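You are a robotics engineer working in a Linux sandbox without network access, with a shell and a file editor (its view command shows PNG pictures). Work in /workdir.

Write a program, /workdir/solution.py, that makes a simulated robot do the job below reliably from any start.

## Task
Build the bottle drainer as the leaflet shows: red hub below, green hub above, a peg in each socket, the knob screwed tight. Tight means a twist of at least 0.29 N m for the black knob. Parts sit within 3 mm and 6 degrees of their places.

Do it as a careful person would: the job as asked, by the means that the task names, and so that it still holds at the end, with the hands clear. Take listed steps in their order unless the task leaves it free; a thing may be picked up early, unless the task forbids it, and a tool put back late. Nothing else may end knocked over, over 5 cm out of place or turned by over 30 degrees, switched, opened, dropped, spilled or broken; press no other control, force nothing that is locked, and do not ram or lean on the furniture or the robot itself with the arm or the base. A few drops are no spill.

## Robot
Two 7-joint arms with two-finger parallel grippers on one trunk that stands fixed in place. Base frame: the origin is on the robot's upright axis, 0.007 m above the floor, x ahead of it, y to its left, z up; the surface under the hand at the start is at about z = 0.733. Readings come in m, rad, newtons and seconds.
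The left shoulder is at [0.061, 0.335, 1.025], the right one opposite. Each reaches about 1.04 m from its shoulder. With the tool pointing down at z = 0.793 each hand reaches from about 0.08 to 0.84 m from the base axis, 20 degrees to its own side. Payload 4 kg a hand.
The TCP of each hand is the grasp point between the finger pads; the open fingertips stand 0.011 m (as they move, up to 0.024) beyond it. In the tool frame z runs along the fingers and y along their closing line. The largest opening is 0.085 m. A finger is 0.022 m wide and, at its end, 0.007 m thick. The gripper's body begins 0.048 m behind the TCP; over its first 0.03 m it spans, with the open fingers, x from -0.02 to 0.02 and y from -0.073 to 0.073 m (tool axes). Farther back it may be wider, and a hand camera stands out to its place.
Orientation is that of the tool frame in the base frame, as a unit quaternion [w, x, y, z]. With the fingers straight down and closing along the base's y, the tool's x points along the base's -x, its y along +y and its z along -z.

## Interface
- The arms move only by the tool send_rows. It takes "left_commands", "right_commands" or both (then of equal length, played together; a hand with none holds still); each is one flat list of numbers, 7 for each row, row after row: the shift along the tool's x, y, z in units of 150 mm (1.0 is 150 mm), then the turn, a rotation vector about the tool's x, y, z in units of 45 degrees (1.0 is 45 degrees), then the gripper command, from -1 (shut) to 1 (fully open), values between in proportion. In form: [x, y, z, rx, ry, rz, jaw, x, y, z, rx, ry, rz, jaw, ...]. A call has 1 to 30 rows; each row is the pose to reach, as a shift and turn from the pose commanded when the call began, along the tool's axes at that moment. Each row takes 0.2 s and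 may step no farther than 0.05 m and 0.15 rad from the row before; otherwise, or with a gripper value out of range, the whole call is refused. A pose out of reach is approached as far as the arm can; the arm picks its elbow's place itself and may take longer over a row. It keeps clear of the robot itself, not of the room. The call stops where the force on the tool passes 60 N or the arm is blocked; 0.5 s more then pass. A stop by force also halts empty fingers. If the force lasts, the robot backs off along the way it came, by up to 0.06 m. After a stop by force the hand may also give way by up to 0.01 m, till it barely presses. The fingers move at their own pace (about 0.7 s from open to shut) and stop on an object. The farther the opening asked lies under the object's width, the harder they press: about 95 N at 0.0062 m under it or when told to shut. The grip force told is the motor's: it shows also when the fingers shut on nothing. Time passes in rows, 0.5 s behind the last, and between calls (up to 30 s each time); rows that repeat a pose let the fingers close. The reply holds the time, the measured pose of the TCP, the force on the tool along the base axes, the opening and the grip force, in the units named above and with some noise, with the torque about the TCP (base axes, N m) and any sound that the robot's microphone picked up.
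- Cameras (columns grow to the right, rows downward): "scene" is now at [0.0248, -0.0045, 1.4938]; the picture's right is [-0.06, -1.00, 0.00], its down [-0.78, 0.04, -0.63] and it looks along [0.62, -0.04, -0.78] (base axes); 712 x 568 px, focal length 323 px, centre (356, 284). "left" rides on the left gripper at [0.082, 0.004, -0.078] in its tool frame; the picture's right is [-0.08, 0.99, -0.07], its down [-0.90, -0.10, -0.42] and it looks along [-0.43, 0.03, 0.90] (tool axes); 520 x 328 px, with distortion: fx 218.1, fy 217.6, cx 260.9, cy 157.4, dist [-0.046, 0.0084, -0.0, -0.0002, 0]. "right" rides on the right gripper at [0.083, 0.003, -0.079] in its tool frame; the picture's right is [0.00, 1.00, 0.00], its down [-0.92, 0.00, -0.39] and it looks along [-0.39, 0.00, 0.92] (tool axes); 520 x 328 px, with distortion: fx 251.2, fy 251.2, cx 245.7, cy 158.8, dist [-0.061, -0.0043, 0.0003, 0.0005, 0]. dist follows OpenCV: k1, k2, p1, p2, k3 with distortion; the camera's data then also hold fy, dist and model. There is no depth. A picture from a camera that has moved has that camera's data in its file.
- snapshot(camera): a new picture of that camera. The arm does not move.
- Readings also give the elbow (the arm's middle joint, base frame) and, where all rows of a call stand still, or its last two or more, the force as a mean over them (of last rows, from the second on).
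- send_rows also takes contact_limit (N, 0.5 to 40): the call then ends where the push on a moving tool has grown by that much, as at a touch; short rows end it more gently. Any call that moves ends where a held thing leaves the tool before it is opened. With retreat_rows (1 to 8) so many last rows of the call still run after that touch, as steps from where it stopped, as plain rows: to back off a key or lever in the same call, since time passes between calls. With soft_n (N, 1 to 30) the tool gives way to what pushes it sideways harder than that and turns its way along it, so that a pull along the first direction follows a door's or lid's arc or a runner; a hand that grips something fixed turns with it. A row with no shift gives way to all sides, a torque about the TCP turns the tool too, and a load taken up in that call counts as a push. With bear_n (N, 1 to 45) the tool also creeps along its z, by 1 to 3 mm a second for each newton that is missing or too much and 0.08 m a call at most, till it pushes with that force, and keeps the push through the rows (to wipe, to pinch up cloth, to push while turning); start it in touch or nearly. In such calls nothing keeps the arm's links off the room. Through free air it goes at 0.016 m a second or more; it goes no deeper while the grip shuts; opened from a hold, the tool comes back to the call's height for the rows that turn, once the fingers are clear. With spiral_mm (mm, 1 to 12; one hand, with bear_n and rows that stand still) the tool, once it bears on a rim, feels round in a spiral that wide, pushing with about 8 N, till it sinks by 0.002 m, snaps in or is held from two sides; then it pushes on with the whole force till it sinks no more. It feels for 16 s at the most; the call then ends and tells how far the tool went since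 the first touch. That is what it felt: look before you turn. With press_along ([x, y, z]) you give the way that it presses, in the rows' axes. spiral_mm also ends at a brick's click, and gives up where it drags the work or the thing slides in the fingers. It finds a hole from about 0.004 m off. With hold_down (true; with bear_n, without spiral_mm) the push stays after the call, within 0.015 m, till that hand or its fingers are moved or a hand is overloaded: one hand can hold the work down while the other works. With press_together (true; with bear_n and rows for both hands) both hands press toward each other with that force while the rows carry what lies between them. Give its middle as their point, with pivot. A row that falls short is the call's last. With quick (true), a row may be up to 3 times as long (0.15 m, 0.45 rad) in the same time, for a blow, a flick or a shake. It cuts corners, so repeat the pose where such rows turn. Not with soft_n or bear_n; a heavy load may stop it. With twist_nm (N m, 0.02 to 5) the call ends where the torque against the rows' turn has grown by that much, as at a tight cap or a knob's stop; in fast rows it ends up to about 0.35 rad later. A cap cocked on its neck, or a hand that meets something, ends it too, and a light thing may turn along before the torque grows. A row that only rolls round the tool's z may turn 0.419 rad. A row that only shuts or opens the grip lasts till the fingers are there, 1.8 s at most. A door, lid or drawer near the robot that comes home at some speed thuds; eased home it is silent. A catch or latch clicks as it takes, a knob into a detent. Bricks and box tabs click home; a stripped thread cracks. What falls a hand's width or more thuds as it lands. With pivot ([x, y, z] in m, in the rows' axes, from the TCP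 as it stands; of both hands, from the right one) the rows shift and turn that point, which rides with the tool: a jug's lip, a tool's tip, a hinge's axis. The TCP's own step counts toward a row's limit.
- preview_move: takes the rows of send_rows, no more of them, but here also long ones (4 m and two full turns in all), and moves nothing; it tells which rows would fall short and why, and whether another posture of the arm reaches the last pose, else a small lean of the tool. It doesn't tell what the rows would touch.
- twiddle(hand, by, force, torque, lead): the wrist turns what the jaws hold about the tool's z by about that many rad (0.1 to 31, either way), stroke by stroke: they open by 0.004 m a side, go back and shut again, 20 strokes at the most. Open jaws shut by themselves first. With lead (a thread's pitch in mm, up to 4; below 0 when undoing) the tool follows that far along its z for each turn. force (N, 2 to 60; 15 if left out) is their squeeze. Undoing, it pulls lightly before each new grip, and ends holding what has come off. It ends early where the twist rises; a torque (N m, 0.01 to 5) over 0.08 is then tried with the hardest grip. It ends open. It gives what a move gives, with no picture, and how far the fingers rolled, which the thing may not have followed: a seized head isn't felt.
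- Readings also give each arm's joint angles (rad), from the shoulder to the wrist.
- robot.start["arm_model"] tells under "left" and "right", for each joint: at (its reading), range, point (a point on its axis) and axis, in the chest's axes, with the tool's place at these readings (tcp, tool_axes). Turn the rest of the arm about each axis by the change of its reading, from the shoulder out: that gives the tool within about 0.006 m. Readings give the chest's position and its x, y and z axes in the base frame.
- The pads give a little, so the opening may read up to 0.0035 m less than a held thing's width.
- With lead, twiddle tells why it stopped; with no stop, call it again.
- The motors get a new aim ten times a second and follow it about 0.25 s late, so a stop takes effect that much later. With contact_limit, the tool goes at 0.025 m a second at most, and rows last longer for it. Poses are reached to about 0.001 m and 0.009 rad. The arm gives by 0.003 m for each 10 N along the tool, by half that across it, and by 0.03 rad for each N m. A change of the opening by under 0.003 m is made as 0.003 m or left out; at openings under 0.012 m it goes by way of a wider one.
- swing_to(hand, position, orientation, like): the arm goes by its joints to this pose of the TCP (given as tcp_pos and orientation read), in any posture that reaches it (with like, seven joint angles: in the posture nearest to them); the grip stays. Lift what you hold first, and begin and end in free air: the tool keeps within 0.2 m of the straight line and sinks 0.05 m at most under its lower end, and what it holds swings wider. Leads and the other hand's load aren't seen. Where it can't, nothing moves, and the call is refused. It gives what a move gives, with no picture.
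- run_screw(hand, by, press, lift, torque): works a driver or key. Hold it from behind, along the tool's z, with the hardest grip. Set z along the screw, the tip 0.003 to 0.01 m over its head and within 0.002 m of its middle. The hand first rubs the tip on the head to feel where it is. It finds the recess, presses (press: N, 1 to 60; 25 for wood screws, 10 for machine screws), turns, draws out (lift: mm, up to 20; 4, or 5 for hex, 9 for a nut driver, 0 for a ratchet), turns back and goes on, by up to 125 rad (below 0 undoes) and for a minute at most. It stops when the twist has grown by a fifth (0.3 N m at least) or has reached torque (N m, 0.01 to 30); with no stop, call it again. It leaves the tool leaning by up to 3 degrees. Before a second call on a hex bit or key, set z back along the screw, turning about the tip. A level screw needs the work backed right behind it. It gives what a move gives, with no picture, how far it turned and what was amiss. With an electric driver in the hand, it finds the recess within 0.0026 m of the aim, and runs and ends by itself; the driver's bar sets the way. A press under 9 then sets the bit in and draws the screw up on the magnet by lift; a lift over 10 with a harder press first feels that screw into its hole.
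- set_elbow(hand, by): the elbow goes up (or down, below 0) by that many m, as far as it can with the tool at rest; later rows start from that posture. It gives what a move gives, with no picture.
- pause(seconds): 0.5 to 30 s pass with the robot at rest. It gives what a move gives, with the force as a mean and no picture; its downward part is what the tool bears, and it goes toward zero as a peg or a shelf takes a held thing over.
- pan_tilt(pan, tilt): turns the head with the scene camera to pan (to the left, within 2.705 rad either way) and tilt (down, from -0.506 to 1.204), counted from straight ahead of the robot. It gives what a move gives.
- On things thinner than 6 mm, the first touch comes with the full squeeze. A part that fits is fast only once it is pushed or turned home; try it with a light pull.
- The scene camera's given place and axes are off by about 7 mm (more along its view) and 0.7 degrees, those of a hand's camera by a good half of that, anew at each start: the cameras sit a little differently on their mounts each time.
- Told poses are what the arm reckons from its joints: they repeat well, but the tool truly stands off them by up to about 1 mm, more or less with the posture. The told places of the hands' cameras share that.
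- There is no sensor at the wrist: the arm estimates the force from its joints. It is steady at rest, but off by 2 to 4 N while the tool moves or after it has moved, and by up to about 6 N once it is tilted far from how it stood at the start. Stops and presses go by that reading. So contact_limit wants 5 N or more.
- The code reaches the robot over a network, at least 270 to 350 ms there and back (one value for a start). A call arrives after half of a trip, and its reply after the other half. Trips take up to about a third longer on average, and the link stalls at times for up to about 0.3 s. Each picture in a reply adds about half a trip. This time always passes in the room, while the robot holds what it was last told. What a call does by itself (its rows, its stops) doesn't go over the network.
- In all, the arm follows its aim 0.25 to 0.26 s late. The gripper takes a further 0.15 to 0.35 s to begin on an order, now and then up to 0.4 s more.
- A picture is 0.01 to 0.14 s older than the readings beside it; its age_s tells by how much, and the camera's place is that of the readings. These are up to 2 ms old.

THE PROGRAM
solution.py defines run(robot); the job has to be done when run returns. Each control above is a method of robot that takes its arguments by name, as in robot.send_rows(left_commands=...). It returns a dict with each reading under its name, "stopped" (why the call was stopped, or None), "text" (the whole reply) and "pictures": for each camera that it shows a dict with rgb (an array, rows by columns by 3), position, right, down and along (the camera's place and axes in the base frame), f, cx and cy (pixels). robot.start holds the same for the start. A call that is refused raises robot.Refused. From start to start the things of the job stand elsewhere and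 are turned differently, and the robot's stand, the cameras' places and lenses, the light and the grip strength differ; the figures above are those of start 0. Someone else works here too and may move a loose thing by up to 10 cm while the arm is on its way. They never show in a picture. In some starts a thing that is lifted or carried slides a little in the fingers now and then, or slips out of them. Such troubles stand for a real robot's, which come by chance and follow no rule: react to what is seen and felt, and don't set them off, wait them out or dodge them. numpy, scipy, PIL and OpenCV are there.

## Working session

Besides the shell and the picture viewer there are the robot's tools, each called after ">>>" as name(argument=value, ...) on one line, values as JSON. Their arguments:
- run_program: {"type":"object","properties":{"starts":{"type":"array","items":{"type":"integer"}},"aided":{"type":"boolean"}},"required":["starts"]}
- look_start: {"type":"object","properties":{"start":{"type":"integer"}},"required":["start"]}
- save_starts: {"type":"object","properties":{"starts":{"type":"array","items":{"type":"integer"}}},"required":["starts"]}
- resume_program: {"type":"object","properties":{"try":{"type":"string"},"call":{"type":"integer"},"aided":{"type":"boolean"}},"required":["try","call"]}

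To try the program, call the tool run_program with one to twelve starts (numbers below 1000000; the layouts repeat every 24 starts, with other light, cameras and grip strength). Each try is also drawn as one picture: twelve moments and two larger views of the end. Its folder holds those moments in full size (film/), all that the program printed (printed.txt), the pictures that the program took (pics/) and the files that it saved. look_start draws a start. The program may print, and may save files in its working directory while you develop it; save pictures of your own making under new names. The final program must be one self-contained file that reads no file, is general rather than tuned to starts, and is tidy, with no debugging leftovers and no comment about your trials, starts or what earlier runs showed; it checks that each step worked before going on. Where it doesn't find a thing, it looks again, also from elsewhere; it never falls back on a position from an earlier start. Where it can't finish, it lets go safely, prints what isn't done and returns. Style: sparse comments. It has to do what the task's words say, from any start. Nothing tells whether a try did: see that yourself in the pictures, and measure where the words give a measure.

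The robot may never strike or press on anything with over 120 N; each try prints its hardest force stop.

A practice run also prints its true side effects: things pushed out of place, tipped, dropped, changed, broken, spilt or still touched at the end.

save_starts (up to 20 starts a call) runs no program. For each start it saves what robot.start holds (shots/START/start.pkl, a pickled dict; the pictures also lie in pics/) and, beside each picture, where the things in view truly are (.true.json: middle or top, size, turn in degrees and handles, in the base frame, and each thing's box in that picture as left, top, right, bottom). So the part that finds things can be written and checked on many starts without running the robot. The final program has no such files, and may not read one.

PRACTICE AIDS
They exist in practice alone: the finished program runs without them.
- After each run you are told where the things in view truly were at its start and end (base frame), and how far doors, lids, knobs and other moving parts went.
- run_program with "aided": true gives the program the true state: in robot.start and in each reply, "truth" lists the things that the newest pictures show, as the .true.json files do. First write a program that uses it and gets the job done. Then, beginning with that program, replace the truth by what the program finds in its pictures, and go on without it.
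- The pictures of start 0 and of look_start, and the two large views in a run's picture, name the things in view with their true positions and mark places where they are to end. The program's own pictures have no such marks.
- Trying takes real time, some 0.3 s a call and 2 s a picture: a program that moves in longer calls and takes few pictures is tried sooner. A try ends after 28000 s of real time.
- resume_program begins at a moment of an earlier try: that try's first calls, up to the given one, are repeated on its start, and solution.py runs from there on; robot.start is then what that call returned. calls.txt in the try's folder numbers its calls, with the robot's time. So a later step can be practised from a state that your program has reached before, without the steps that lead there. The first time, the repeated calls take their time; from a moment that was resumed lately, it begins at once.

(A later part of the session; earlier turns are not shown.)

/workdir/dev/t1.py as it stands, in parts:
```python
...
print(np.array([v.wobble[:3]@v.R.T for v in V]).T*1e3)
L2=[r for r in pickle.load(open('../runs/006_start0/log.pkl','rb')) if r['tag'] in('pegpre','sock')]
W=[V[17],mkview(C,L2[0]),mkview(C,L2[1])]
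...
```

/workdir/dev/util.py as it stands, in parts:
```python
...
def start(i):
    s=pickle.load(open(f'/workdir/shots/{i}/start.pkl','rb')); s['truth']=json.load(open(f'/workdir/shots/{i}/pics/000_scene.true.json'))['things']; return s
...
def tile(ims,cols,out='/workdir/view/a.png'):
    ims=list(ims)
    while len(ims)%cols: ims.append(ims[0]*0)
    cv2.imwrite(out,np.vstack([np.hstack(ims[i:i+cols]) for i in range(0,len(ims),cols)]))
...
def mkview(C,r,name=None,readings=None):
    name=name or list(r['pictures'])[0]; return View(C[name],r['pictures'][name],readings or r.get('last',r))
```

```bash
cd /workdir/dev && cat > t7.py <<'E'
from util import *
L=pickle.load(open('../runs/006_start0/log.pkl','rb'))
print([(i,r['tag'],list(r['pictures'])) for i,r in enumerate(L)])
ims=[]
for r in L:
    n=list(r['pictures'])[0]
    if n!='scene':
        im=np.ascontiguousarray(np.asarray(r['pictures'][n]['rgb'],np.uint8)[...,::-1]); cv2.putText(im,r['tag'],(5,20),0,.6,(0,255,255),2); ims.append(im)
tile(ims[:12],3)
E
python t7.py; ls ../view; cat ../runs/006_start0/printed.txt | cut -c1-260 | head -70
```

```text
[(0, 'scene', ['scene']), (1, 'pre', ['left']), (2, 'at', ['left']), (3, 'gripped', ['left']), (4, 'lifted', ['left']), (5, 'over', ['left']), (6, 'scene', ['scene']), (7, 'down', ['left']), (8, 'scene', ['scene']), (9, 'down', ['left']), (10, 'scene', ['scene']), (11, 'after', ['left']), (12, 'scene', ['scene']), (13, 'scene', ['scene']), (14, 'pegpre', ['right']), (15, 'pegat', ['right']), (16, 'peggrip', ['right']), (17, 'peglift', ['right']), (18, 'sock', ['right']), (19, 'in', ['right']), (20, 'in2', ['right']), (21, 'out', ['right']), (22, 'scene', ['scene']), (23, 'pegpre', ['right']), (24, 'pegat', ['right']), (25, 'peggrip', ['right']), (26, 'peglift',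 ['right']), (27, 'sock', ['right']), (28, 'in', ['right']), (29, 'in2', ['right']), (30, 'out', ['right']), (31, 'scene', ['scene']), (32, 'pegpre', ['right']), (33, 'pegat', ['right']), (34, 'peggrip', ['right']), (35, 'peglift', ['right']), (36, 'sock', ['right']), (37, 'in', ['right']), (38, 'in2', ['right']), (39, 'out', ['right']), (40, 'scene', ['scene']), (41, 'pre', ['right']), (42, 'at', ['right']), (43, 'gripped', ['right']), (44, 'lifted', ['right']), (45, 'over', ['right']), (46, 'scene', ['scene']), (47, 'down', ['right']), (48, 'scene', ['scene']), (49, 'down', ['right']), (50, 'scene', ['scene']), (51, 'after', ['right']), (52, 'scene', ['scene'])]
a.png
b.png
m0.png
m1.png
m2.png
m3.png
2 move r 2.3 err [-0.7 -0.2  0.5] F [3.3, -2.1, -0.3] T [0.1, 0.27, 0.15] w 0.0852 0.0 q [-0.7  0.3 -0.7  1.6  0.2  1.3  2.5] []
-65.0
3 move l 6.0 err [0.  0.2 0.3] F [1.4, 0.5, 1.1] T [-0.08, 0.2, -0.27] w 0.0852 0.1 q [-1.4  1.1 -1.7  2.3  1.2  0.5  3.1] []
4 move l 7.9 err [ 0.5 -0.3 -0.3] F [-0.1, 2.3, 1.4] T [-0.22, 0.1, -0.22] w 0.0852 0.1 q [-1.3  1.3 -1.3  2.4  2.   0.4  2.5] []
6 move l 9.7 err [0.2 0.2 0. ] F [0.9, 1.2, -0.1] T [-0.26, -0.1, -0.21] w 0.0852 0.2 q [-1.1  1.4 -1.3  2.3  2.2  0.6  2.4] []
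8 grip l 12.7 err [-0.1  0.2  0.1] F [0.9, 1.1, 0.3] T [-0.24, -0.05, -0.22] w 0.046 89.2 q [-1.1  1.4 -1.3  2.3  2.2  0.6  2.4] []
10 move l 15.5 err [ 0.  -0.5  0.7] F [0.6, 0.5, -2.2] T [-0.14, -0.09, -0.12] w 0.046 89.7 q [-1.2  1.  -1.9  2.1  1.1  0.7  2.9] []
12 move l 18.4 err [ 0.  -0.1 -0.6] F [0.2, 0.6, -3.6] T [-0.36, -0.07, -0.07] w 0.046 89.8 q [-0.4  1.1 -1.6  1.7  1.2  0.7  3. ] []
    [([0.585, -0.011, 1.001], 96.0, 0)]
15 down l 21.7 err [-0.1 -0.7 17.8] F [-0.1, 3.3, 0.6] T [0.22, 0.04, -0.11] w 0.046 89.2 q [-0.4  1.1 -1.6  1.7  1.2  0.7  3. ] ["stopped in row 8 (left hand): the force on the tool changed by as much as was asked; the commanded pose now lies on the row's lin
    [([0.585, -0.011, 0.974], 96.0, 0)]
    [([0.585, -0.01, 0.84], -24.0, 0)]
18 down l 30.6 err [0.5 0.5 8.6] F [-1.0, 0.8, 0.7] T [-0.03, -0.18, -0.13] w 0.046 89.6 q [-0.4  1.3 -1.2  1.8  1.8  0.4  2.5] ["stopped in row 18 (left hand): the force on the tool changed by as much as was asked; the commanded pose now lies on the row's lin
[0.5855, -0.0095, 0.8336]
    [([0.586, -0.01, 0.807], 96.0, 0)]
    [([0.585, -0.01, 0.84], -24.0, 0)]
21 open l 32.9 err [0.1 0.  0.1] F [-0.2, 0.1, 1.3] T [-0.02, -0.2, -0.12] w 0.07 0.0 q [-0.4  1.3 -1.2  1.8  1.8  0.4  2.5] []
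22 move l 34.1 err [-0.2  0.2 -0.1] F [1.6, 0.2, 0.0] T [-0.12, -0.01, -0.29] w 0.07 0.0 q [-0.5  1.1 -1.3  1.9  1.6  0.3  2.7] []
24 move l 35.8 err [0.3 0.4 0.3] F [1.4, 2.6, -0.3] T [-0.36, 0.13, -0.3] w 0.07 0.0 q [-0.6  1.1 -1.4  1.9  1.3  0.4  2.9] []
    [([0.586, -0.01, 0.807], 96.0, 0)]
    [([0.585, -0.01, 0.84], -24.0, 0)]
26 move l 39.2 err [ 0.  -0.7  2.5] F [0.7, -0.4, 0.6] T [-0.01, 0.09, -0.03] w 0.07 0.1 q [-1.1  0.9 -2.   1.7  0.9  1.8  3.1] []
    [([0.586, -0.01, 0.807], 96.0, 0)]
28 move r 42.6 err [-0.7  0.2  1.2] F [1.3, 0.1, -1.0] T [-0.23, -0.1, 0.12] w 0.0356 0.1 q [-0.1  0.8 -0.6  1.   0.4  1.4  2.1] []
29 move r 44.5 err [-0.6  0.2  0.6] F [1.7, -0.8, -1.0] T [-0.02, 0.18, 0.22] w 0.0356 0.0 q [-0.1  0.8 -0.6  1.2  0.5  1.2  2.1] []
31 move r 46.4 err [-0.5  0.8  0.6] F [1.2, -0.4, -0.9] T [-0.2, -0.04, 0.13] w 0.0356 0.0 q [-0.1  0.9 -0.6  1.2  0.5  1.2  2.1] []
33 grip r 48.6 err [-0.7  0.7  0.6] F [1.1, -0.5, -1.0] T [-0.18, -0.05, 0.13] w 0.012 94.5 q [-0.1  0.9 -0.6  1.2  0.5  1.1  2.1] []
35 pull r 51.0 err [-0.6  0.5  0.5] F [1.0, -0.7, -1.7] T [-0.05, 0.0, -0.04] w 0.012 94.8 q [-0.1  0.9 -0.6  1.2  0.5  1.2  2.1] []
36 move r 53.4 err [-0.9  0.5 -0.2] F [0.6, -1.7, 0.4] T [0.27, 0.03, 0.14] w 0.012 94.5 q [-0.1  0.8 -0.6  1.   0.4  1.5  2.1] []
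38 move r 56.0 err [-0.6  0.2 -0.5] F [1.5, -0.5, 1.3] T [-0.08, 0.3, 0.21] w 0.012 95.1 q [-0.4  0.2 -1.   2.1  0.4  0.2  1.7] []
39 move r 58.6 err [-1.   0.1  0.8] F [1.3, -2.0, -0.3] T [0.14, 0.18, 0.48] w 0.012 94.7 q [ 0.4  0.3 -0.1  2.3  0.4 -0.2  1.7] []
40 move r 60.0 err [-1.5  0.4  0.5] F [0.5, -0.5, -0.5] T [-0.13, -0.16, 0.11] w 0.012 94.6 q [ 0.4  0.4 -0.   2.3  0.4 -0.2  1.7] []
42 in r 64.5 err [-10.   -6.1  12.8] F [1.6, -0.7, -0.2] T [-0.08, 0.34, 0.22] w 0.012 95.0 q [ 0.5  0.5  0.   2.3  0.4 -0.3  1.7] ["stopped in row 16 (right hand): the force on the tool changed by as much as was asked; the commanded pose now lies on the row's
depth 0.027702579651487452
44 spiral r 82.1 err [-0.7  0.  -0.5] F [-3.0, -5.0, 6.1] T [0.06, 0.01, 0.38] w 0.012 94.4 q [ 0.5  0.5  0.1  2.3  0.4 -0.3  1.7] ['the right tool went since the first touch: [-0.0009, 0.0, -0.0007]']
depth 0.027721583603039956
46 open r 84.3 err [0.1 0.  0. ] F [1.1, -1.3, -0.7] T [0.14, -0.12, 0.27] w 0.03 0.0 q [ 0.5  0.5  0.1  2.3  0.4 -0.3  1.7] []
47 move r 85.7 err [ 0.8  1.  -3.3] F [1.9, -1.3, 1.0] T [0.16, 0.33, 0.35] w 0.0304 0.0 q [ 0.4  0.3 -0.   2.3  0.4 -0.2  1.6] []
49 move r 87.8 err [ 1.8  0.1 -3. ] F [1.4, -2.2, 0.0] T [0.11, 0.18, 0.34] w 0.0304 0.1 q [-0.3  0.2 -0.9  2.2  0.4  0.2  1.7] []
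    [([0.585, -0.01, 0.84], -24.0, 0)]
[({'name': 'white peg', 'centre': [0.528, -0.051, 0.827], 'size': [0.012, 0.012, 0.127], 'yaw': 85.0, 'tilt': 42, 'foot_top_z': [0.774, 0.88]}, np.float64(0.028651869373300026))]
51 move r 90.6 err [ 0.8  1.5 -5.7] F [1.1, -0.3, 0.1] T [-0.03, 0.25, -0.08] w 0.0352 0.2 q [ 0.1  0.8 -0.3  0.9  0.2  1.5  2.2] []
52 move r 91.8 err [ 0.7 -0.6  1. ] F [-0.4, 1.2, 1.9] T [-0.24, -0.21, 0.26] w 0.0352 0.6 q [ 0.1  0.9 -0.3  1.   0.2  1.3  2.2] []
54 move r 93.6 err [ 0.7 -0.3  1. ] F [1.8, -0.7, 0.8] T [0.03, 0.19, 0.16] w 0.0352 0.1 q [ 0.1  0.9 -0.3  1.1  0.2  1.2  2.2] []
56 grip r 95.9 err [ 0.6 -0.3  0.7] F [1.8, -0.8, 0.6] T [0.01, 0.25, 0.21] w 0.012 94.9 q [ 0.1  0.9 -0.3  1.1  0.2  1.2  2.2] []
58 pull r 98.3 err [ 1.2 -0.8  0.7] F [1.1, -1.1, -0.2] T [0.06, 0.15, 0.18] w 0.012 95.0 q [ 0.1  0.9 -0.3  1.1  0.2  1.2  2.2] []
59 move r 100.1 err [ 0.  -0.6  0.9] F [0.8, -2.2, 1.3] T [0.28, 0.03, 0.1] w 0.012 94.4 q [ 0.1  0.8 -0.3  0.8  0.2  1.6  2.2] []
61 move r 102.3 err [ 1.1 -0.2  1.2] F [1.7, -0.4, 0.0] T [0.21, 0.11, 0.31] w 0.012 94.4 q [-0.3  0.8 -0.6  1.2 -0.3  1.3  2.5] []
62 move r 103.7 err [ 0.8 -0.5  0.5] F [2.2, -2.7, 0.4] T [0.18, 0.11, 0.27] w 0.012 95.1 q [-0.3  0.9 -0.6  1.3 -0.3  1.   2.6] []
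63 move r 105.1 err [ 1.3 -0.8  0.4] F [2.7, -3.1, 0.2] T [0.38, 0.15, 0.21] w 0.012 95.1 q [-0.3  0.9 -0.6  1.4 -0.3  1.   2.6] []
65 in r 109.7 err [  2.4 -10.8  12.6] F [1.7, -2.8, 0.0] T [0.27, 0.23, 0.26] w 0.012 94.7 q [-0.3  0.9 -0.6  1.4 -0.3  0.9  2.6] ["stopped in row 17 (right hand): the force on the tool changed by as much as was asked; the commanded pose now lies on the row's 
depth 0.02824327154486425
67 spiral r 127.5 err [-1.8 -0.5  0. ] F [1.0, -5.6, 6.8] T [0.02, 0.16, 0.21] w 0.012 94.9 q [-0.3  0.9 -0.6  1.4 -0.2  0.9  2.6] ['the right tool went since the first touch: [-0.0018, -0.0007, -0.0004]']
depth 0.028044579650798335
69 open r 129.9 err [-0.1  0.   0. ] F [0.2, -0.5, 1.2] T [0.12, 0.17, 0.2] w 0.0296 0.0 q [-0.3  0.9 -0.6  1.4 -0.2  0.9  2.6] []
70 move r 131.3 err [-1.3  2.8 -2.7] F [0.4, -0.9, 0.2] T [0.53, -0.1, 0.13] w 0.03 0.3 q [-0.4  0.9 -0.7  1.4 -0.2  1.   2.6] []
72 move r 133.1 err [-0.6  0.1 -0.2] F [2.5, -0.8, 0.1] T [0.21, 0.25, 0.3] w 0.0296 0.2 q [-0.4  0.8 -0.7  1.2 -0.2  1.2  2.5] []
    [([0.585, -0.009, 0.84], -24.0, 0)]
[({'name': 'white peg', 'centre': [0.596, -0.08, 0.827], 'size': [0.012, 0.012, 0.127], 'yaw': 112.0, 'tilt': 43, 'foot_top_z': [0.776, 0.878]}, np.float64(0.028883506700607554)), ({'name': 'white peg', 'centre': [0.529, -0.054, 0.827], 'size': [0.012, 0.012, 
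74 move r 137.0 err [-0.8  1.3 -0.2] F [2.1, -0.9, 1.1] T [-0.06, 0.19, 0.3] w 0.0348 0.0 q [ 0.1  0.8 -0.   0.9  0.   1.5  0.9] []
75 move r 138.2 err [-0.6  0.6 -0.5] F [2.0, -2.3, 1.7] T [0.17, 0.25, 0.24] w 0.0348 0.1 q [ 0.1  0.8  0.   1.  -0.   1.3  0.9] []
77 move r 140.0 err [-0.1  0.6 -0.1] F [1.7, -1.9, -0.5] T [0.11, 0.21, 0.32] w 0.0348 0.0 q [ 0.1  0.9  0.   1.1 -0.   1.2  0.9] []
79 grip r 142.2 err [-0.2  0.6  0.1] F [1.7, -2.0, -0.6] T [0.13, 0.21, 0.32] w 0.012 94.5 q [ 0.1  0.9  0.   1.1 -0.   1.2  0.9] []
81 pull r 144.6 err [-0.6  0.9 -0.5] F [1.4, -3.0, -0.5] T [0.35, 0.26, 0.1] w 0.012 94.6 q [ 0.1  0.9  0.   1.1 -0.   1.2  0.9] []
82 move r 146.2 err [-0.8  0.7 -0.4] F [1.6, -1.3, -0.1] T [-0.07, 0.09, 0.12] w 0.012 95.0 q [ 0.1  0.8  0.   0.8 -0.   1.6  0.9] []
84 move r 149.5 err [-2.   0.4 -1. ] F [1.6, -1.8, 0.1] T [0.11, 0.39, 0.21] w 0.012 94.4 q [ 1.3  0.6  0.2  1.5  0.7  1.2 -0.4] []
85 move r 150.9 err [-0.9  1.  -1.2] F [1.2, -0.5, 1.0] T [-0.05, 0.23, 0.25] w 0.012 94.1 q [ 1.3  0.7  0.2  1.6  0.7  0.9 -0.5] []
86 move r 152.2 err [-0.8  0.5 -0.7] F [1.8, -0.3, 1.9] T [0.15, 0.38, 0.24] w 0.012 94.9 q [ 1.3  0.7  0.2  1.6  0.7  0.9 -0.6] []
88 in r 156.7 err [-10.7   5.2  12. ] F [-0.5, -1.2, 1.8] T [0.04, 0.21, 0.35] w 0.012 94.6 q [ 1.2  0.8  0.3  1.6  0.7  0.8 -0.6] ["stopped in row 16 (right hand): the force on the tool changed by as much as was asked; the commanded pose now lies on the row's
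depth 0.0281850517785381
```

View /workdir/view/a.png

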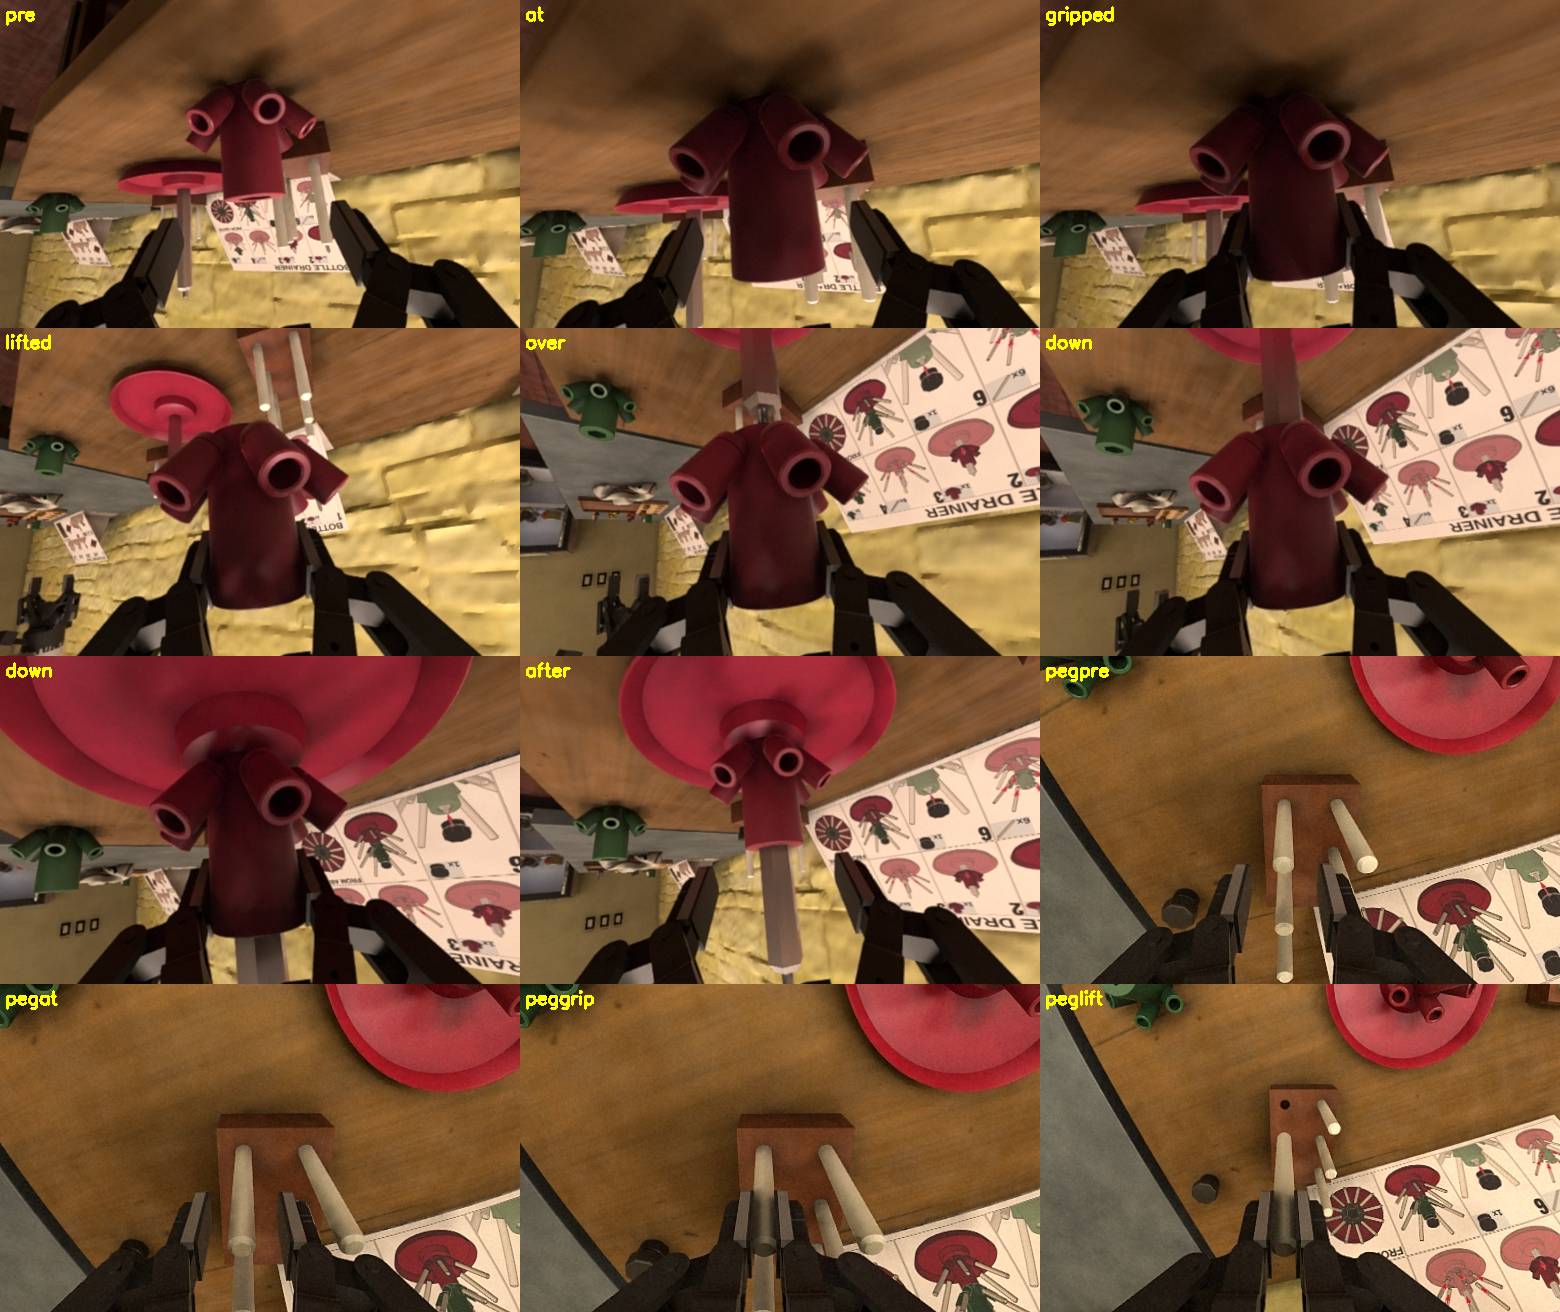

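```bash
cd /workdir/dev && cat > t8.py <<'E'
from util import *
ims=[]
for i in range(24):
    S=start(i); im=np.ascontiguousarray(np.asarray(S['pictures']['scene']['rgb'],np.uint8)[60:440,60:660,::-1]); im=cv2.resize(im,None,fx=.75,fy=.75,interpolation=cv2.INTER_AREA); cv2.putText(im,str(i),(5,20),0,.7,(0,255,255),2); ims.append(im)
tile(ims,4)
E
python t8.py
```

```text
(no output)
```

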